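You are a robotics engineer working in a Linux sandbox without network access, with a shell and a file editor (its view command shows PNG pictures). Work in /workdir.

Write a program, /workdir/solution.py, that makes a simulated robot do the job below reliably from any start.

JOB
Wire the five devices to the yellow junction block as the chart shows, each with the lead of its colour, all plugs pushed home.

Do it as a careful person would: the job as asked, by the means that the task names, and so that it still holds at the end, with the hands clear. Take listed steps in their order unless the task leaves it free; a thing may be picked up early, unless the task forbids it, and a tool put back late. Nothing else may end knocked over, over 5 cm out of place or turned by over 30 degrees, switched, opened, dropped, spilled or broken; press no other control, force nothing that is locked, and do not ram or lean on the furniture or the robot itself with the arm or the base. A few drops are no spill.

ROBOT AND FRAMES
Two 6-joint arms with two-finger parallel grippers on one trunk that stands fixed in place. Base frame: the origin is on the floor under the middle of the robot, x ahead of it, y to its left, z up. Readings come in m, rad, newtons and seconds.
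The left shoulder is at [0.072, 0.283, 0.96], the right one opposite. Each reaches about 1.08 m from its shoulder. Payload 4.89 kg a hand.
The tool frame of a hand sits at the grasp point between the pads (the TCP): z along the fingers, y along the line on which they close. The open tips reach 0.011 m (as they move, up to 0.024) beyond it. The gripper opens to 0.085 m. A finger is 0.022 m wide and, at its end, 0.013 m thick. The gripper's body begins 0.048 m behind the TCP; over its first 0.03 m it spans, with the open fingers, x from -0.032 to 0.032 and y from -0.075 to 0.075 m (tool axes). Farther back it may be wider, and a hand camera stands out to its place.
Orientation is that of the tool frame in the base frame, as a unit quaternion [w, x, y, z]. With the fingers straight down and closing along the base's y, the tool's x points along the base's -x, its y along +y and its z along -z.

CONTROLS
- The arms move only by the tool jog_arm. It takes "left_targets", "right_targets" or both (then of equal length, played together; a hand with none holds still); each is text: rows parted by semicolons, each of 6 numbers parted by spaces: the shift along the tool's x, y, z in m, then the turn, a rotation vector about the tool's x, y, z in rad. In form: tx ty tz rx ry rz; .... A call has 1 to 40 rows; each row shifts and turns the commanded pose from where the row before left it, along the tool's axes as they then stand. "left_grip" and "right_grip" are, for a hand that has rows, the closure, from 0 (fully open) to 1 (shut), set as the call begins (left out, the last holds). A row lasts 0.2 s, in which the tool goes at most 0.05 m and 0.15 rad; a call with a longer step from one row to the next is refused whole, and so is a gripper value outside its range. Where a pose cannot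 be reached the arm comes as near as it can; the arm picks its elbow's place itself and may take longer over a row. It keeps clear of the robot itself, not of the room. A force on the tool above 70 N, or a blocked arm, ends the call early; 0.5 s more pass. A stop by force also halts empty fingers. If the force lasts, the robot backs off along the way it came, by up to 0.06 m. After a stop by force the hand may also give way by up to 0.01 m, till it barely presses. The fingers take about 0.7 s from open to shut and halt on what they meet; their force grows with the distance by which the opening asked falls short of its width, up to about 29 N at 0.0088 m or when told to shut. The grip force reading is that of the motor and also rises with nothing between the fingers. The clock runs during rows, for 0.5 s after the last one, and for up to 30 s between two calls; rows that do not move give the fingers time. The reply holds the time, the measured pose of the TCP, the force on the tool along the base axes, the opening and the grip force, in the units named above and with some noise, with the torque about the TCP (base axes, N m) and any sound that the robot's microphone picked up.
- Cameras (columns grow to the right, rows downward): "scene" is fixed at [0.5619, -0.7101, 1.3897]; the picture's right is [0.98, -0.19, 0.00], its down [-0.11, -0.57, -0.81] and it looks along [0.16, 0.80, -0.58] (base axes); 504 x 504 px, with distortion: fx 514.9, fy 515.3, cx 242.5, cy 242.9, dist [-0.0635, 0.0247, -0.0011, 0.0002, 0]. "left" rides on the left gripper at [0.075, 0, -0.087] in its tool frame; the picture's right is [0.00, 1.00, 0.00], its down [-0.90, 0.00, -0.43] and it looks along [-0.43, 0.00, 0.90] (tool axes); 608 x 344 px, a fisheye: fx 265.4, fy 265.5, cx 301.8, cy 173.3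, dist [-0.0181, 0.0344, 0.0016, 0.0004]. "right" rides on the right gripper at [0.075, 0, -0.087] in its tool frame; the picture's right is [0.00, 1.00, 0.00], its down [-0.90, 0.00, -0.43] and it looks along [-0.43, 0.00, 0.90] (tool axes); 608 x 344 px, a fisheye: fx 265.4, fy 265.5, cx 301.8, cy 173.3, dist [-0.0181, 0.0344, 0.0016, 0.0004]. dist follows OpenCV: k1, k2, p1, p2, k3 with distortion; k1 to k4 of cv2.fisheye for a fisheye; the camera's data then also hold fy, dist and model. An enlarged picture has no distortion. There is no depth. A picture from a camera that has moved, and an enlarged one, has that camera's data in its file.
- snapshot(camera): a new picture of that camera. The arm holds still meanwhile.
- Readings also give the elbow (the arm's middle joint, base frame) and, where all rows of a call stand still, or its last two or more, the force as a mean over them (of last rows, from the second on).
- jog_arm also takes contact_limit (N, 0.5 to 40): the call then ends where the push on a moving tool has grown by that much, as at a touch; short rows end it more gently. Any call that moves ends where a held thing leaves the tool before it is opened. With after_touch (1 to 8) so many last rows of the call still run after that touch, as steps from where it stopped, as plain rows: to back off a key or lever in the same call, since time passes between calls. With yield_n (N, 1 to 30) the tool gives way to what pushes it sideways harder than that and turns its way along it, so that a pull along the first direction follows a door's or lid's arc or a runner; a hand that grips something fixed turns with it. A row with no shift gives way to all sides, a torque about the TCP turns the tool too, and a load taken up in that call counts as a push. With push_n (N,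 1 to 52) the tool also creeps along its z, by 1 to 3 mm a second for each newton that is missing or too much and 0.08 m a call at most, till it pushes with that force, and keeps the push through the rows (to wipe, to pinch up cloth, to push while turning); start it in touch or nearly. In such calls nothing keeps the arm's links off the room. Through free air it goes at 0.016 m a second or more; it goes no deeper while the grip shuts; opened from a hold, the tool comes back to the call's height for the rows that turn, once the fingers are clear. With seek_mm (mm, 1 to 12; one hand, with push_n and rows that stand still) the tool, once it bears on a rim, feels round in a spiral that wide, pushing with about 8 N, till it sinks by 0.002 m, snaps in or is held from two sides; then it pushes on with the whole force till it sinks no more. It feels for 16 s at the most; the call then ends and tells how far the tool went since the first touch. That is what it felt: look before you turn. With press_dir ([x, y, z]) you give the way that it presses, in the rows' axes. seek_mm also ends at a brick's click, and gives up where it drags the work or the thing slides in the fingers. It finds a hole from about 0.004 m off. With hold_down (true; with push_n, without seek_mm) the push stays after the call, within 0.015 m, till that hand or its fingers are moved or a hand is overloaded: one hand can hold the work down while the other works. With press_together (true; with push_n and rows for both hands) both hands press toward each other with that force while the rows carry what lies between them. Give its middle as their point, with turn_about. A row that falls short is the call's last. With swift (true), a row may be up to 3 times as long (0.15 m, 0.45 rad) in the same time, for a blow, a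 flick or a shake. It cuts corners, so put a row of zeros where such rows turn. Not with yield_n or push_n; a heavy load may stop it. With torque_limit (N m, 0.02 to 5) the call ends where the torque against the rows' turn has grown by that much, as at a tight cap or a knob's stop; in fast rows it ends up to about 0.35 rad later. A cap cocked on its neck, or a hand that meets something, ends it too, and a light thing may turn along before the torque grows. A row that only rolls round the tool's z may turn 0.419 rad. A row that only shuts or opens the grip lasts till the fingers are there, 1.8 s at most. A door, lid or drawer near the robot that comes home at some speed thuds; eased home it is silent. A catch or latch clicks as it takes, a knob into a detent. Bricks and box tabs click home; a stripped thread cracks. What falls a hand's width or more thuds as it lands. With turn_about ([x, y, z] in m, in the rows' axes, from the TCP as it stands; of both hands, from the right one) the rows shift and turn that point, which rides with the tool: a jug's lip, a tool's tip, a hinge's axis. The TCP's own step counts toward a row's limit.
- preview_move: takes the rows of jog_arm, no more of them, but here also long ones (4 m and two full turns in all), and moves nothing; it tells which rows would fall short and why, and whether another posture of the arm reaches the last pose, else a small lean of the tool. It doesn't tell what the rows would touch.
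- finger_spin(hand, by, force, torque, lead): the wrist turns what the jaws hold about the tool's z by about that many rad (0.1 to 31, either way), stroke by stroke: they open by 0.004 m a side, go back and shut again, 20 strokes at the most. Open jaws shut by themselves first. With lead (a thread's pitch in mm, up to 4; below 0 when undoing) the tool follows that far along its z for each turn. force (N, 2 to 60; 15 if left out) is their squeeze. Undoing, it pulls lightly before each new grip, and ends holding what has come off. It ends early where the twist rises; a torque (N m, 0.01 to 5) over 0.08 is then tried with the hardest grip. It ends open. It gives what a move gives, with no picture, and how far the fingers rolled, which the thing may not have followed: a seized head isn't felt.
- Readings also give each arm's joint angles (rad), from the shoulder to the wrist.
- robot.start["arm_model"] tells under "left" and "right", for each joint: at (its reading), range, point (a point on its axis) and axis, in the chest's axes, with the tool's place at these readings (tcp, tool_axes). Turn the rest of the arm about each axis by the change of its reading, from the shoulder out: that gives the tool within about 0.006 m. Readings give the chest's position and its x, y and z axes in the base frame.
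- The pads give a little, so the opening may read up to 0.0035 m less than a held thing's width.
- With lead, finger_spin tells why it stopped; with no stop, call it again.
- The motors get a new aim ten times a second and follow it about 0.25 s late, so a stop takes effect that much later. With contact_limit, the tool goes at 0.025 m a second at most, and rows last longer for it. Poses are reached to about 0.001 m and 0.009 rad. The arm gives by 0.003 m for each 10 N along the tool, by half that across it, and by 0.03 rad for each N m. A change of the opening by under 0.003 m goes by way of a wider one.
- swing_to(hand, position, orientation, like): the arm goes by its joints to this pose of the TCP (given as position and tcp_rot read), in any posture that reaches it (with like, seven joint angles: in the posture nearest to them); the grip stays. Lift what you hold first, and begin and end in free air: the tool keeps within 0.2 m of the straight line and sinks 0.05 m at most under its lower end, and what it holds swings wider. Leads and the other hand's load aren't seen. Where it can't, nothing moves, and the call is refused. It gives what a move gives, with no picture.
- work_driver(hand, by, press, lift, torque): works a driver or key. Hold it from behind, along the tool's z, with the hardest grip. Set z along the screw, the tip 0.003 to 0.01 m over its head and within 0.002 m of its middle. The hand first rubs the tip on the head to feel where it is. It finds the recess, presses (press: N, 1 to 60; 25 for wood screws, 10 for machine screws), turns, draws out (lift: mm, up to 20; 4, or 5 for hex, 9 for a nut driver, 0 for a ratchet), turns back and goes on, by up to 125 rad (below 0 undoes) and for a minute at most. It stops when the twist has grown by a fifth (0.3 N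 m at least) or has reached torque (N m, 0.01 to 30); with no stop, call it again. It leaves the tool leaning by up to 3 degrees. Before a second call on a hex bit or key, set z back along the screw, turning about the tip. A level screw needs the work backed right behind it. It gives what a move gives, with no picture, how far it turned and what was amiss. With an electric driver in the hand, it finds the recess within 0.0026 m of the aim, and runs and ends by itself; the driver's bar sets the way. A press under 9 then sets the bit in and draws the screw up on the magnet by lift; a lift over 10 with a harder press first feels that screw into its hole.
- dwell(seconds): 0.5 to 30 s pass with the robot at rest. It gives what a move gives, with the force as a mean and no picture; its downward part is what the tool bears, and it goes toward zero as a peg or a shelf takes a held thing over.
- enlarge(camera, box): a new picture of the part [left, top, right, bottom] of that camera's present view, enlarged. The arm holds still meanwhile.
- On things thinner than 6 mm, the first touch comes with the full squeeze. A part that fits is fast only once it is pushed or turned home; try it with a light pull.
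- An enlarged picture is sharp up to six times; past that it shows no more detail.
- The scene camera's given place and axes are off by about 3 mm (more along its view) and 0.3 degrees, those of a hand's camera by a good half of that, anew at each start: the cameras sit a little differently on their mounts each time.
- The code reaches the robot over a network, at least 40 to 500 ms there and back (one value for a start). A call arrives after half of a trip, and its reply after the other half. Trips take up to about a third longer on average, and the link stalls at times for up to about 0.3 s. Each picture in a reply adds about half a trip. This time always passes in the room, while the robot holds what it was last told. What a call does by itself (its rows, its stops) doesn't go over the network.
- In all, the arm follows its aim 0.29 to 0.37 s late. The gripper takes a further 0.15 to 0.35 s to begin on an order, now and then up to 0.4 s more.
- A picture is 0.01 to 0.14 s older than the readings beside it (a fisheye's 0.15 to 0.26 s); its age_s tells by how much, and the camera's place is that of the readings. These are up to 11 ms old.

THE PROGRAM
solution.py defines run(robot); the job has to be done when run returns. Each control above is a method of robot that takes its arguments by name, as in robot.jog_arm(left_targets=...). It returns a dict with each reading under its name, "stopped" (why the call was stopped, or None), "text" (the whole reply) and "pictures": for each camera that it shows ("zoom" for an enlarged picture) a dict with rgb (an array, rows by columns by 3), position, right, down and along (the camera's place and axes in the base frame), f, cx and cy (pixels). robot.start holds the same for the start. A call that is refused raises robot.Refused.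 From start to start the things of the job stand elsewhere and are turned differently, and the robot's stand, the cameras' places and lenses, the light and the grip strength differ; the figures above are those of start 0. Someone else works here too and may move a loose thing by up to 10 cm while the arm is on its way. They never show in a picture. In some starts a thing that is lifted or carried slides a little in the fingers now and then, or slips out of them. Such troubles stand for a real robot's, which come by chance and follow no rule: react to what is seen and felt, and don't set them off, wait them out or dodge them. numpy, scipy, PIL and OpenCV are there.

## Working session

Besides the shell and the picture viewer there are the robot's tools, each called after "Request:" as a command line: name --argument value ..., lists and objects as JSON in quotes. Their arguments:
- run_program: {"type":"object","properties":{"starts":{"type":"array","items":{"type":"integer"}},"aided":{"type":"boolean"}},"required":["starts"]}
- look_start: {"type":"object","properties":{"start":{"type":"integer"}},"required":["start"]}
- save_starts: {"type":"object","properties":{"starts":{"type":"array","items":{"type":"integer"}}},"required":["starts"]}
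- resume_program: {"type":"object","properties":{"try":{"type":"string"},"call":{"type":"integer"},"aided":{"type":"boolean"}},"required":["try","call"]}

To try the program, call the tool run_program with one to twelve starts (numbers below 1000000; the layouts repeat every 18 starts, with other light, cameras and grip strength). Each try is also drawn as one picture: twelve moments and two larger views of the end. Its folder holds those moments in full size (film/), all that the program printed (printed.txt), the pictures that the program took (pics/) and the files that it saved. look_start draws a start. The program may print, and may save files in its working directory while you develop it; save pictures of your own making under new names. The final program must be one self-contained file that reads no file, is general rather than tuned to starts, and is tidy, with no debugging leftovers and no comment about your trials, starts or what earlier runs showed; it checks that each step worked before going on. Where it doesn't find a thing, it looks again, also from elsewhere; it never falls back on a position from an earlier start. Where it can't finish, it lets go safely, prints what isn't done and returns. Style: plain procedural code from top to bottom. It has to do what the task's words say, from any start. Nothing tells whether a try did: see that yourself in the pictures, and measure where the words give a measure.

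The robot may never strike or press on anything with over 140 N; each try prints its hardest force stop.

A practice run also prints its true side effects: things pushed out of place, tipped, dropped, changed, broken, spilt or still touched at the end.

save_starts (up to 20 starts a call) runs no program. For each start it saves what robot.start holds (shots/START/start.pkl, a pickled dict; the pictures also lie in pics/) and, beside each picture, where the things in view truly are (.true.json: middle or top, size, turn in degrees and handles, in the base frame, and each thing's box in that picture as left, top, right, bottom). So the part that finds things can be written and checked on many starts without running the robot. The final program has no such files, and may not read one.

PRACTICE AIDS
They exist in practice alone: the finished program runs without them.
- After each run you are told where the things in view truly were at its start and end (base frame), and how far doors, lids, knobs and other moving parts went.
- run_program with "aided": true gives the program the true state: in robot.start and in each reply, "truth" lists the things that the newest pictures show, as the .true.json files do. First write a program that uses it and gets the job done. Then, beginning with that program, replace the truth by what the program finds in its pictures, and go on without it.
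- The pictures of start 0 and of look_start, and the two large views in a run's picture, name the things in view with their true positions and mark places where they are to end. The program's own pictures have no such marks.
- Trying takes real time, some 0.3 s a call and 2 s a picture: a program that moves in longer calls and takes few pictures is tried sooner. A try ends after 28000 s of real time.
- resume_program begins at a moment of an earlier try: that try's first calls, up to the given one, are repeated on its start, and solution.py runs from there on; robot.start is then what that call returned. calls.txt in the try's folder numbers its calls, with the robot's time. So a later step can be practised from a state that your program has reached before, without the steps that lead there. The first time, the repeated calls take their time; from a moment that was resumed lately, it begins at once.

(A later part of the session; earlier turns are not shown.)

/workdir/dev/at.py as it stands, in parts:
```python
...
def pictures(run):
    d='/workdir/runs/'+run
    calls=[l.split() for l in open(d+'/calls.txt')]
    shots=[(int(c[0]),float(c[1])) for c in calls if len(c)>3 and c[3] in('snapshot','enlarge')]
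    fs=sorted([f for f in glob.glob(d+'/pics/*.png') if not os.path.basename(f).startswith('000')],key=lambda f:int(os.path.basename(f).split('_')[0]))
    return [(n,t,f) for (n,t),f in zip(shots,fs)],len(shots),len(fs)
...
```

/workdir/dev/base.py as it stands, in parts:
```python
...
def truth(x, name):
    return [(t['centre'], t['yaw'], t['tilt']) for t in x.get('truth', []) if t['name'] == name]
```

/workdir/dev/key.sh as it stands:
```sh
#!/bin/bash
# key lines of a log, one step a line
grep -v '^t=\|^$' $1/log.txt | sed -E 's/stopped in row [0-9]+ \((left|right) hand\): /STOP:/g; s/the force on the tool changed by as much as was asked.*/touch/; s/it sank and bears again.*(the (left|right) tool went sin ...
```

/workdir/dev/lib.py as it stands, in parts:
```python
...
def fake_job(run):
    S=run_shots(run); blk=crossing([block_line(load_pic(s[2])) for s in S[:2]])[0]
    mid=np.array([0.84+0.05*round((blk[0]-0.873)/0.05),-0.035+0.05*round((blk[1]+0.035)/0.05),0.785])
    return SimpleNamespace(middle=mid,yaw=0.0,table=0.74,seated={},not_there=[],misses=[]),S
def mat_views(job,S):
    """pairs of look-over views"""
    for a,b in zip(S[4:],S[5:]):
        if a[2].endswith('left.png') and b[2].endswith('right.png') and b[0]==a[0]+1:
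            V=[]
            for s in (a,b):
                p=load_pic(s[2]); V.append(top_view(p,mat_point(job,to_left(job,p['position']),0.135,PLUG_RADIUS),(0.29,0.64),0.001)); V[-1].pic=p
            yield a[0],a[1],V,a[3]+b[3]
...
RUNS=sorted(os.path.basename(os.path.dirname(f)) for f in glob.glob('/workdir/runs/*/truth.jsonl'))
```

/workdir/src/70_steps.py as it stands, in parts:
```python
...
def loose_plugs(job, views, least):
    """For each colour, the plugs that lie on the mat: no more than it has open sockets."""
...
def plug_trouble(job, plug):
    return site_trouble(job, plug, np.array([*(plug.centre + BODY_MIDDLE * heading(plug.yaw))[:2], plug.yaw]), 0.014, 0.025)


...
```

View /tmp/a.png

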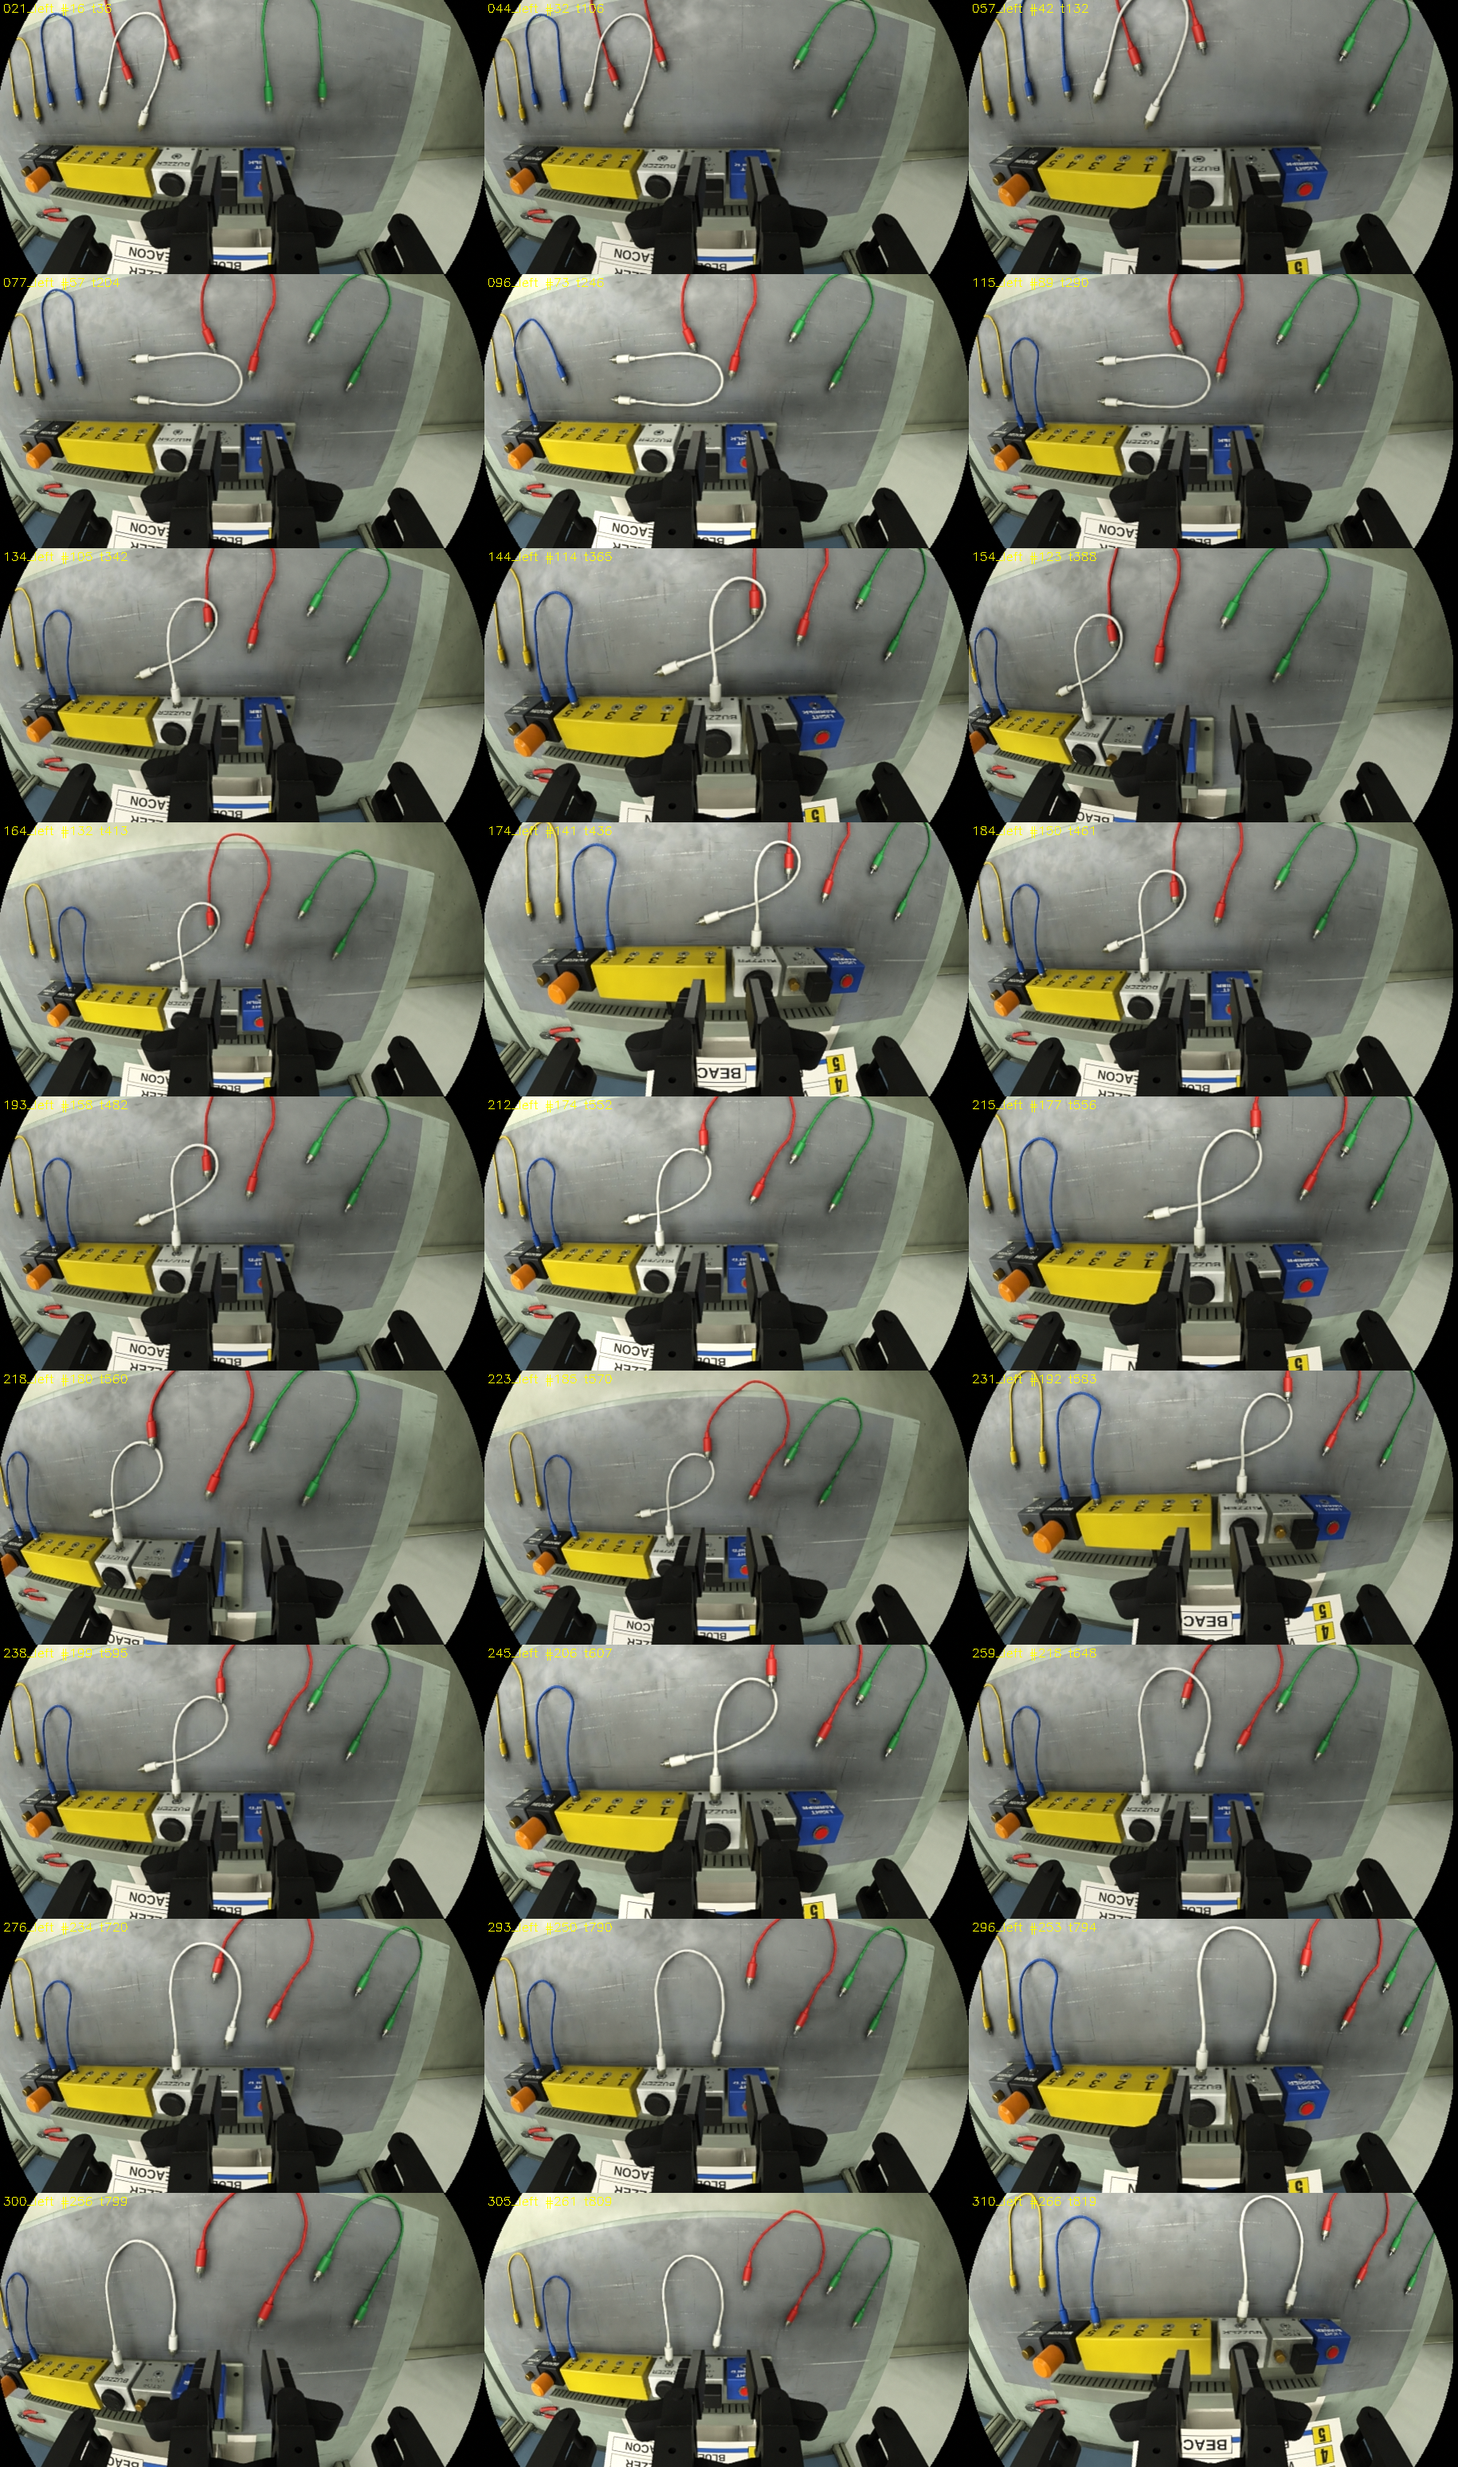

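```bash
cd /workdir && awk '/>>> join white 0.09 buzzer/{f=1} f' runs/016_start85/log.txt | sed -E 's/stopped in row [0-9]+ \((left|right) hand\): /STOP:/g; s/the force on the tool changed by as much as was asked.*/touch/' | cut -c1-230 | grep -v '^t=\|^$' | awk '/>>> park red 0.27/{exit} 1'; echo ......; awk '/>>> join white 0.24 buzzer/{f=1} f' runs/016_start85/log.txt | sed -E 's/stopped in row [0-9]+ \((left|right) hand\): /STOP:/g; s/the force on the tool changed by as much as was asked.*/touch/' | cut -c1-330 | head -32
```

```text
>>> join white 0.09 buzzer
look white 0.085/0.117/-90 s0.90 err -2.9 2.1 1.7 yaw 0 tilt 90
sites [(-15, 0.0)]
  #93 300.1 l [0.7197 0.0573 0.8483] F [0.0, -0.3, -0.2] w 0.0254  
last 0.082/0.115/-91 s0.78 err -0.9 -0.4 1.7 yaw -1 tilt 90
height 2.2 miss 1.3
  #95 305.2 l [0.7235 0.0565 0.7683] F [-0.4, 0.6, 0.5] w 0.0254 contact_limit  
  #96 307.8 l [0.7236 0.0567 0.7685] F [-0.7, 0.6, 0.8] w 0.0135  
  #97 311.5 l [0.7217 0.0551 0.8265] F [-0.1, 0.5, -0.6] w 0.0135 contact_limit  
  #98 318.9 l [0.7831 0.1097 0.807 ] F [1.0, -0.3, -0.8] w 0.0135 contact_limit  
held slide [0.1 0.5 0.2] pitch 0.8 err [-2.1  0.2  1.4] tilt 90 score 0.43
marks [([1.9, 1.1], 0.61), ([-11.0, -6.7], 0.23)]
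  #100 322.7 l [0.7937 0.1104 0.8085] F [0.2, 0.5, -0.5] w 0.0135 contact_limit  
  #101 332.3 l [0.8135 0.1103 0.8098] F [-0.6, -0.4, 0.6] w 0.0127 seek_mm STOP:it sank and bears again, or is held from two sides; the commanded pose is now the measured one the left tool went since the first touch: [0.0065, -0.0
  #102 334.6 l [0.8135 0.1103 0.8098] F [0.5, -0.1, 0.1] w 0.0249  
  #103 338.0 l [0.802  0.1092 0.8575] F [-0.4, 0.4, 0.5] w 0.0249 contact_limit  
>>> join white 0.08 port 4
look white 0.078/0.044/-69 s0.90 err -3.5 -0.0 0.7 yaw 0 tilt 90
sites [(115, 0.0), (84, 0.036), (78, 0.041), (72, 0.046), (67, 0.051), (61, 0.056), (50, 0.061), (86, 0.066), (130, 0.071), (168, 0.076), (203, 0.081), (205, 0.086)]
  #109 351.3 l [0.771  0.1078 0.8455] F [-0.3, -0.3, -0.6] w 0.014  
  #110 354.9 l [0.7712 0.1095 0.7945] F [-0.4, 0.1, 1.9] w 0.014 contact_limit STOP:touch
  #111 356.7 l [0.7712 0.1095 0.7947] F [-0.5, -0.5, 2.3] w 0.014  
  #112 360.6 l [0.765  0.1233 0.8579] F [0.2, -0.1, -1.0] w 0.014 contact_limit  
>>>   no hold
>>> join white 0.08 port 4
look white 0.078/0.043/-70 s0.88 err -2.2 -0.8 0.7 yaw -0 tilt 90
sites [(118, 0.0), (88, 0.036), (80, 0.041), (73, 0.046), (78, 0.051), (71, 0.056), (113, 0.061), (165, 0.066), (204, 0.071), (188, 0.076), (191, 0.081), (155, 0.086)]
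  #118 374.1 l [0.7719 0.1034 0.8458] F [-0.1, 0.9, 0.0] w 0.0143  
  #119 377.7 l [0.7749 0.105  0.7939] F [0.7, -0.1, 2.0] w 0.0143 contact_limit STOP:touch
  #120 379.6 l [0.773  0.1033 0.7943] F [0.3, 0.6, 1.8] w 0.0143  
  #121 383.6 l [0.7653 0.1221 0.8576] F [0.0, -0.2, -0.6] w 0.0143 contact_limit  
>>>   no hold
>>> join white 0.07 port 4
look white 0.076/0.043/-70 s0.88 err -2.0 -3.2 0.7 yaw -0 tilt 90
sites [(119, 0.0), (89, 0.036), (83, 0.041), (89, 0.046), (83, 0.051), (110, 0.056), (168, 0.061), (214, 0.066), (209, 0.071), (190, 0.076), (168, 0.081), (112, 0.086)]
  #127 398.0 l [0.7786 0.0876 0.8476] F [0.0, 0.6, 0.4] w 0.0139  
  #128 402.4 l [0.7764 0.0858 0.7746] F [-0.7, -1.0, 0.9] w 0.0134 contact_limit STOP:touch
  #129 404.3 l [0.7765 0.0858 0.7751] F [-0.9, -0.6, 0.1] w 0.0134  
  #130 409.1 l [0.7684 0.1051 0.858 ] F [0.1, 0.1, 0.2] w 0.0139 contact_limit  
>>>   no hold
>>> join white 0.08 port 4
look white 0.080/0.044/-69 s0.88 err -2.4 1.1 0.7 yaw 0 tilt 90
sites [(116, 0.0), (100, 0.036), (92, 0.041), (99, 0.046), (92, 0.051), (82, 0.056), (72, 0.061), (66, 0.066), (123, 0.071), (140, 0.076), (194, 0.081), (205, 0.086)]
  #136 422.8 l [0.7679 0.1158 0.8474] F [0.1, -0.7, 0.3] w 0.014  
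  #137 426.4 l [0.7697 0.1139 0.7912] F [1.0, 0.1, 2.3] w 0.014 contact_limit STOP:touch
  #138 428.3 l [0.7683 0.1148 0.7918] F [1.0, -0.7, 2.1] w 0.014  
  #139 432.4 l [0.7623 0.1324 0.8615] F [-0.4, -0.9, 0.3] w 0.014 contact_limit  
>>>   no hold
>>> join white 0.08 port 4
look white 0.078/0.044/-70 s0.89 err -3.2 0.1 0.7 yaw -0 tilt 90
sites [(113, 0.0), (97, 0.036), (92, 0.041), (101, 0.046), (95, 0.051), (101, 0.056), (138, 0.061), (186, 0.066), (213, 0.071), (202, 0.076), (187, 0.081), (155, 0.086)]
  #145 445.5 l [0.7759 0.0912 0.8476] F [-0.5, -0.4, -1.0] w 0.0139  
  #146 449.8 l [0.7769 0.0893 0.7779] F [-0.2, -1.5, 0.4] w 0.0135 contact_limit STOP:touch
  #147 451.7 l [0.777  0.0894 0.7782] F [-0.6, -0.6, 1.0] w 0.0135  
  #148 456.3 l [0.7728 0.1103 0.8576] F [-0.1, 0.0, -0.2] w 0.0139 contact_limit  
>>>   no hold
>>> start over buzzer -0.01
  #153 469.9 l [0.8134 0.1118 0.8104] F [-0.1, 0.5, 0.0] w 0.0249 contact_limit  
  #154 472.3 l [0.8133 0.1117 0.8106] F [0.6, 0.2, 0.7] w 0.0  
>>>   empty buzzer
  #155 474.6 l [0.8133 0.1117 0.8106] F [-0.3, 0.4, -0.8] w 0.0248  
  #156 477.9 l [0.8024 0.111  0.8595] F [0.1, 0.2, 0.2] w 0.0248 contact_limit  
......
>>> join white 0.24 buzzer
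look white 0.233/0.031/-10 s0.87 err -2.2 -2.4 1.7 yaw -1 tilt 90
sites [(-15, 0.0)]
  #270 826.4 l [0.7975 0.1946 0.8474] F [0.1, 0.3, -0.3] w 0.0249  
last 0.235/0.029/-9 s0.87 err 0.0 0.1 1.7 yaw -0 tilt 90
height 6.8 miss 1.1
  #272 831.6 l [0.7985 0.2011 0.7663] F [1.0, -0.1, -0.2] w 0.0249 contact_limit  
  #273 833.9 l [0.7985 0.2011 0.7666] F [0.0, -0.3, 0.3] w 0.013  
  #274 837.6 l [0.7986 0.2022 0.8268] F [0.4, 0.0, 0.7] w 0.013 contact_limit  
  #275 845.5 l [0.7848 0.109  0.8069] F [-0.7, 0.2, 2.5] w 0.013 contact_limit  
held slide [1.1 0.3 1.3] pitch 3.2 err [-2.1  0.3  2.4] tilt 92 score 0.46
marks [([-10.6, -13.3], 0.4), ([1.2, 3.6], 0.31)]
  #277 849.2 l [0.7922 0.1102 0.8086] F [-1.0, 0.2, 0.5] w 0.013 contact_limit  heard: pop
  #278 855.3 l [0.8128 0.1099 0.8087] F [-2.3, 1.5, -0.1] w 0.013 seek_mm STOP:it sank and bears again, or is held from two sides; the commanded pose is now the measured one the left tool went since the first touch: [0.0135, -0.0001, -0.0015] heard: snap STOP:it sank and bears again, or is held from two sides; the commanded pose
  #279 857.6 l [0.8128 0.1099 0.8086] F [-0.6, -0.7, 1.0] w 0.0249  
  #280 860.9 l [0.8046 0.1105 0.8592] F [-0.4, -0.9, 0.3] w 0.025 contact_limit  
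>>>   press buzzer
  #282 866.8 l [0.812  0.1099 0.8085] F [-0.2, -0.2, -0.2] w 0.0251 contact_limit  
  #283 869.2 l [0.8119 0.1099 0.8085] F [0.6, 0.3, -0.5] w 0.0131  
  #284 886.9 l [0.8125 0.1094 0.8088] F [-11.3, -4.4, -0.6] w 0.0128 seek_mm  the left tool went since the first touch: [0.0004, -0.0004, 0.0002]
  #285 889.6 l [0.8124 0.1094 0.8088] F [-0.1, 0.8, 0.1] w 0.0246  
  #286 893.0 l [0.8052 0.1139 0.8619] F [-0.2, -0.4, -0.5] w 0.0246 contact_limit  
>>>   press beacon
  #288 901.4 r [ 0.8157 -0.1821  0.8082] F [0.2, -0.7, 0.1] w 0.0245 contact_limit  
  #289 903.7 r [ 0.8155 -0.1819  0.8082] F [-0.9, 1.0, 0.0] w 0.0133  
  #290 921.4 r [ 0.8148 -0.1793  0.8084] F [-7.2, 1.5, 3.3] w 0.0129 seek_mm  the right tool went since the first touch: [0.0002, 0.0002, -0.0001]
  #291 924.1 r [ 0.8149 -0.1794  0.8084] F [0.1, -0.2, -0.3] w 0.0247  
  #292 927.5 r [ 0.8086 -0.1836  0.8603] F [0.4, 0.8, -0.1] w 0.0247 contact_limit  
>>>   press port 5
  #294 933.7 r [ 0.8131 -0.1156  0.8081] F [0.3, 0.0, -0.6] w 0.0247 contact_limit  
  #295 936.0 r [ 0.8131 -0.1153  0.8081] F [-1.1, 2.4, 0.5] w 0.0133  
  #296 953.7 r [ 0.8134 -0.1153  0.8083] F [-6.9, 4.2, 1.4] w 0.0133 seek_mm  the right tool went since the first touch: [0.0001, 0.0, 0.0]
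```

```bash
cd /workdir && python3 - <<'E'
import json
prev=None
for l in open('runs/016_start85/truth.jsonl'):
    n,name,kw,T,last=json.loads(l)
    if 95<n<300:
        w=sorted([(t['centre'],t['yaw'],t['tilt']) for t in T if t['name']=='white plug' and t['centre'][2]>0.76 and t['centre'][0]>0.8])
        if w and w!=prev: print(n,w); prev=w
E
grep -n 'heard' runs/016_start85/log.txt | sed -E 's/^[0-9]+: +(#[0-9]+ [0-9.]+).*(heard: [a-z]+).*/\1 \2/' | tr '\n' ';'; python3 dev/at.py 016_start85 318 450 /tmp/a.png zoom
```

```text
105 [([0.824, 0.11, 0.786], -89.0, 88)]
114 [([0.822, 0.11, 0.783], -93.0, 95)]
123 [([0.821, 0.11, 0.783], -93.0, 95)]
132 [([0.821, 0.111, 0.784], -94.0, 93)]
141 [([0.82, 0.111, 0.783], -92.0, 95)]
150 [([0.819, 0.112, 0.782], -94.0, 97)]
158 [([0.819, 0.111, 0.78], -94.0, 101)]
168 [([0.819, 0.111, 0.781], -93.0, 99)]
174 [([0.819, 0.11, 0.781], -93.0, 99)]
218 [([0.818, 0.112, 0.784], -95.0, 93)]
276 [([0.819, 0.11, 0.776], -94.0, 110)]
#69 236.4 heard: snap;#85 280.5 heard: snap;#101 332.3 heard: snap;#277 849.2 heard: pop;#278 855.3 heard: snap;#324 1040.1 heard: snap;#345 1109.5 heard: snap;#361 1163.5 heard: snap;#377 1217.4 heard: snap;#393 1278.2 heard: snap;#409 1318.5 heard: snap;#425 1376.2 heard: snap;141 141
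(688, 1830, 3)
```

View /tmp/a.png

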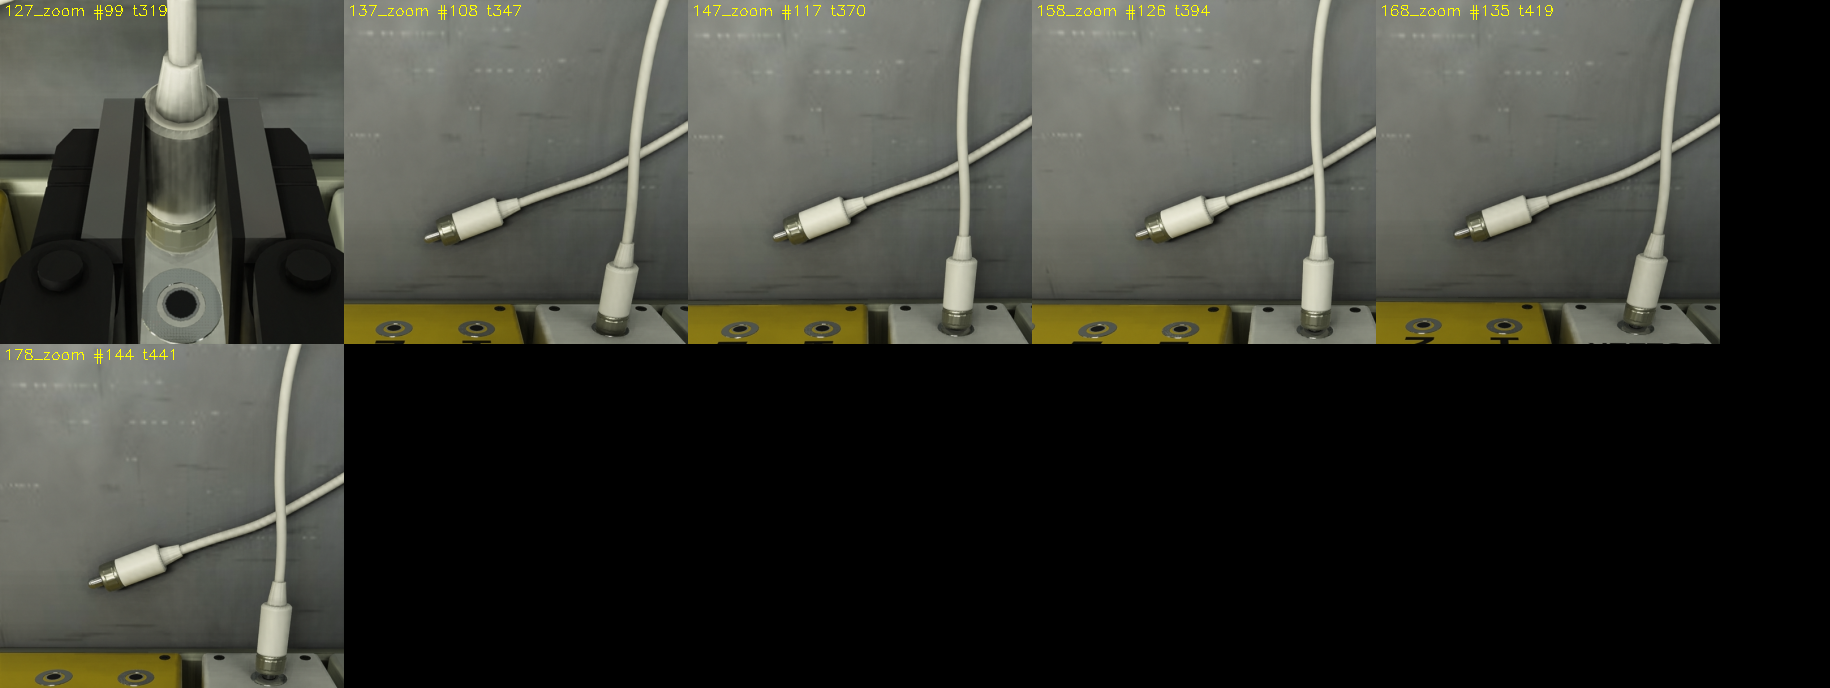

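```bash
cd /workdir && cat > dev/land.py <<'E'
import sys,glob,re,json,numpy as np
for d in sorted(glob.glob('/workdir/runs/%s_*'%sys.argv[1])):
    L=open(d+'/log.txt').read().split('\n')
    for i,l in enumerate(L):
        if l.startswith('>>> park') or l.startswith('>>> start over'):
            c=l.split()[2][0]; site=''; 
            for m in L[i+1:]:
                if m.startswith('sites'): 
                    S=eval(m[6:]); site='cable %.3f'%min(S)[1] if min(S)[1] else 'plug'
                if 'no hold' in m: site+=' NOHOLD'
                if m.startswith('t='):
                    D=eval(m[m.index('{'):]); print(d[-10:],l[4:],site,'->',[x[:22] for x in D.get(c,[])]); break
E
python3 dev/land.py 016; python3 - <<'E'
exec(open('/workdir/dev/lib.py').read())
for run in RUNS:
    if run[:3] not in('016',): continue
    job,S=fake_job(run); out=[]
    for n,t,V,T in mat_views(job,S):
        job.seated={}
        if t>420: break
        l=loose_plugs(job,V,0.55)
        out.append('%d:'%t+','.join('%s%d'%(c[0],plug_trouble(job,p)) for c in l for p in l[c] if plug_trouble(job,p)>8 and p.score>0.7))
    print(run,' '.join(out))
E
```

```text
16_start51 park green 0.27>0.40 plug -> ['0.389/0.159/-19 s0.89', '0.470/0.087/-18 s0.85']
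16_start51 park red 0.22>0.24 plug -> ['0.233/0.159/-24 s0.90', '0.309/0.083/-21 s0.89']
16_start51 park white 0.09>0.08 plug -> ['0.151/0.083/-15 s0.85', '0.066/0.146/-13 s0.79']
16_start51 park yellow -0.19>-0.21 plug -> ['-0.208/0.158/20 s0.90', '-0.288/0.086/19 s0.86']
16_start73 park green 0.26>0.37 plug -> ['0.369/0.155/-20 s0.90', '0.447/0.081/-18 s0.85']
16_start73 park red 0.19>0.21 plug -> ['0.286/0.082/-21 s0.90', '0.210/0.155/-25 s0.89']
16_start73 park yellow -0.26>-0.22 plug -> ['-0.207/0.162/24 s0.91', '-0.285/0.086/21 s0.88']
16_start73 park blue -0.04>-0.08 plug -> ['-0.144/0.086/20 s0.89', '-0.068/0.162/22 s0.90']
16_start73 park white 0.08>0.03 plug -> ['0.021/0.159/-29 s0.83', '0.098/0.080/-25 s0.83']
16_start74 park green 0.26>0.38 plug -> ['0.363/0.169/-28 s0.91', '0.447/0.082/-20 s0.86']
16_start74 park red 0.12>0.22 plug -> ['0.288/0.083/-21 s0.89', '0.199/0.169/-30 s0.90']
16_start74 park white -0.01>0.00 plug -> ['0.070/0.081/-18 s0.86', '-0.016/0.158/-24 s0.83']
16_start74 park white 0.07>0.03 plug -> ['0.098/0.083/-19 s0.86', '0.019/0.166/-24 s0.82']
16_start74 park yellow -0.21>-0.22 plug -> ['-0.217/0.160/24 s0.90', '-0.297/0.085/21 s0.86']
16_start85 park green 0.38>0.37 plug -> ['0.364/0.162/-25 s0.91', '0.445/0.084/-20 s0.87']
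16_start85 park red 0.15>0.21 cable 0.051 NOHOLD -> ['0.147/0.159/14 s0.91', '0.059/0.134/15 s0.91']
16_start85 park red 0.15>0.21 cable 0.086 -> ['0.265/0.098/-11 s0.90', '0.198/0.143/19 s0.90']
16_start85 start over buzzer -0.01  -> []
16_start85 park red 0.27>0.23 plug -> ['0.218/0.174/0 s0.90', '0.301/0.091/-23 s0.90']
16_start85 park green 0.45>0.46 plug -> ['0.454/0.156/-25 s0.88', '0.531/0.085/-19 s0.78']
16_start85 park red 0.30>0.30 plug -> ['0.286/0.159/-8 s0.90', '0.373/0.083/-21 s0.90']
016_start51 15:b103 34:b98 106:b94 176:b99 245: 314: 355: 399:
016_start73 13:r21 29:r21 97: 163: 226: 291:y52 325: 390:
016_start74 15:y178 31:y187 100:y181 167:y182 234:y121,w14 300:y123 368: 407:
016_start85 16:r95,r29 35:r96,r27 106:r98,r30 132:r92,r19 204:r36,w168 245:r38,w164 290:r34,w162 341:r99,w142 364:r102,w136 387:r114,w140 413:r100,w138
```

```bash
cd /workdir && python3 - <<'E'
import sys; sys.path.insert(0,'dev')
from at import pictures
import cv2,numpy as np,os
ims=[]
for run,kind,t0,t1 in (('016_start74','right',220,410),('016_start73','right',160,400),('016_start51','right',170,360)):
    for n,t,f in pictures(run)[0]:
        if t0<=t<=t1 and f.endswith(kind+'.png'):
            im=cv2.imread(f)[:230,100:608]; cv2.putText(im,'%s t%.0f'%(run[-2:],t),(3,15),0,0.5,(0,255,255),1); ims.append(im)
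while len(ims)%3: ims.append(ims[0]*0)
cv2.imwrite('/tmp/a.png',np.vstack([np.hstack(ims[i:i+3]) for i in range(0,len(ims),3)]))
E
dev/key.sh runs/016_start74 700 | grep -A2 'join green 0.36'; dev/key.sh runs/016_start73 700 | grep -m1 'join white 0.10'
```

```text
>>> join green 0.36 stop valve|look green 0.361/0.167/-28 s0.92 err -0.7 -0.1 0.0 yaw -1 tilt 90|last 0.360/0.165/-28 s0.87 err 1.8 -1.1 0.0 yaw -0 tilt 90|height 5.7 miss 0.5| #201 642.6 l [0.7339 0.142 0.8501] F [0.0, 0.2, 0.3] w 0.0 contact_limit STOP:the held thing left the tool; the commanded pose is now the measured one heard: thud STOP:the held thing left the tool; the commanded pose is now the measured one|
>>> relay 0.0 False False|
>>> join green 0.28 stop valve|look green 0.278/0.097/-19 s0.92 err -0.7 1.2 0.0 yaw 0 tilt 90|sites [(85, 0.0), (7, 0.036), (8, 0.041), (9, 0.046), (10, 0.051), (11, 0.056), (12, 0.061), (13, 0.066), (14, 0.071), (15, 0.076), (16, 0.081), (17, 0.086)]|
>>> join white 0.10 buzzer|look white 0.099/0.080/-23 s0.86 err -0.2 2.5 0.3 yaw -0 tilt 90|last 0.097/0.078/-24 s0.84 err 1.6 0.7 0.3 yaw -1 tilt 90|height 5.8 miss 0.2| #136 446.3 l [0.8014 0.1202 0.8121] F [0.4, -0.3, 0.4] w 0.0 contact_limit STOP:the held thing left the tool; the commanded pose is now the measured one STOP:the held thing left the tool; the commanded pose is now the measured one| #137 448.8 l [0.8008 0.1196 0.7786] F [0.1, -0.6, 1.3] w 0.0 contact_limit STOP:touch|
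```

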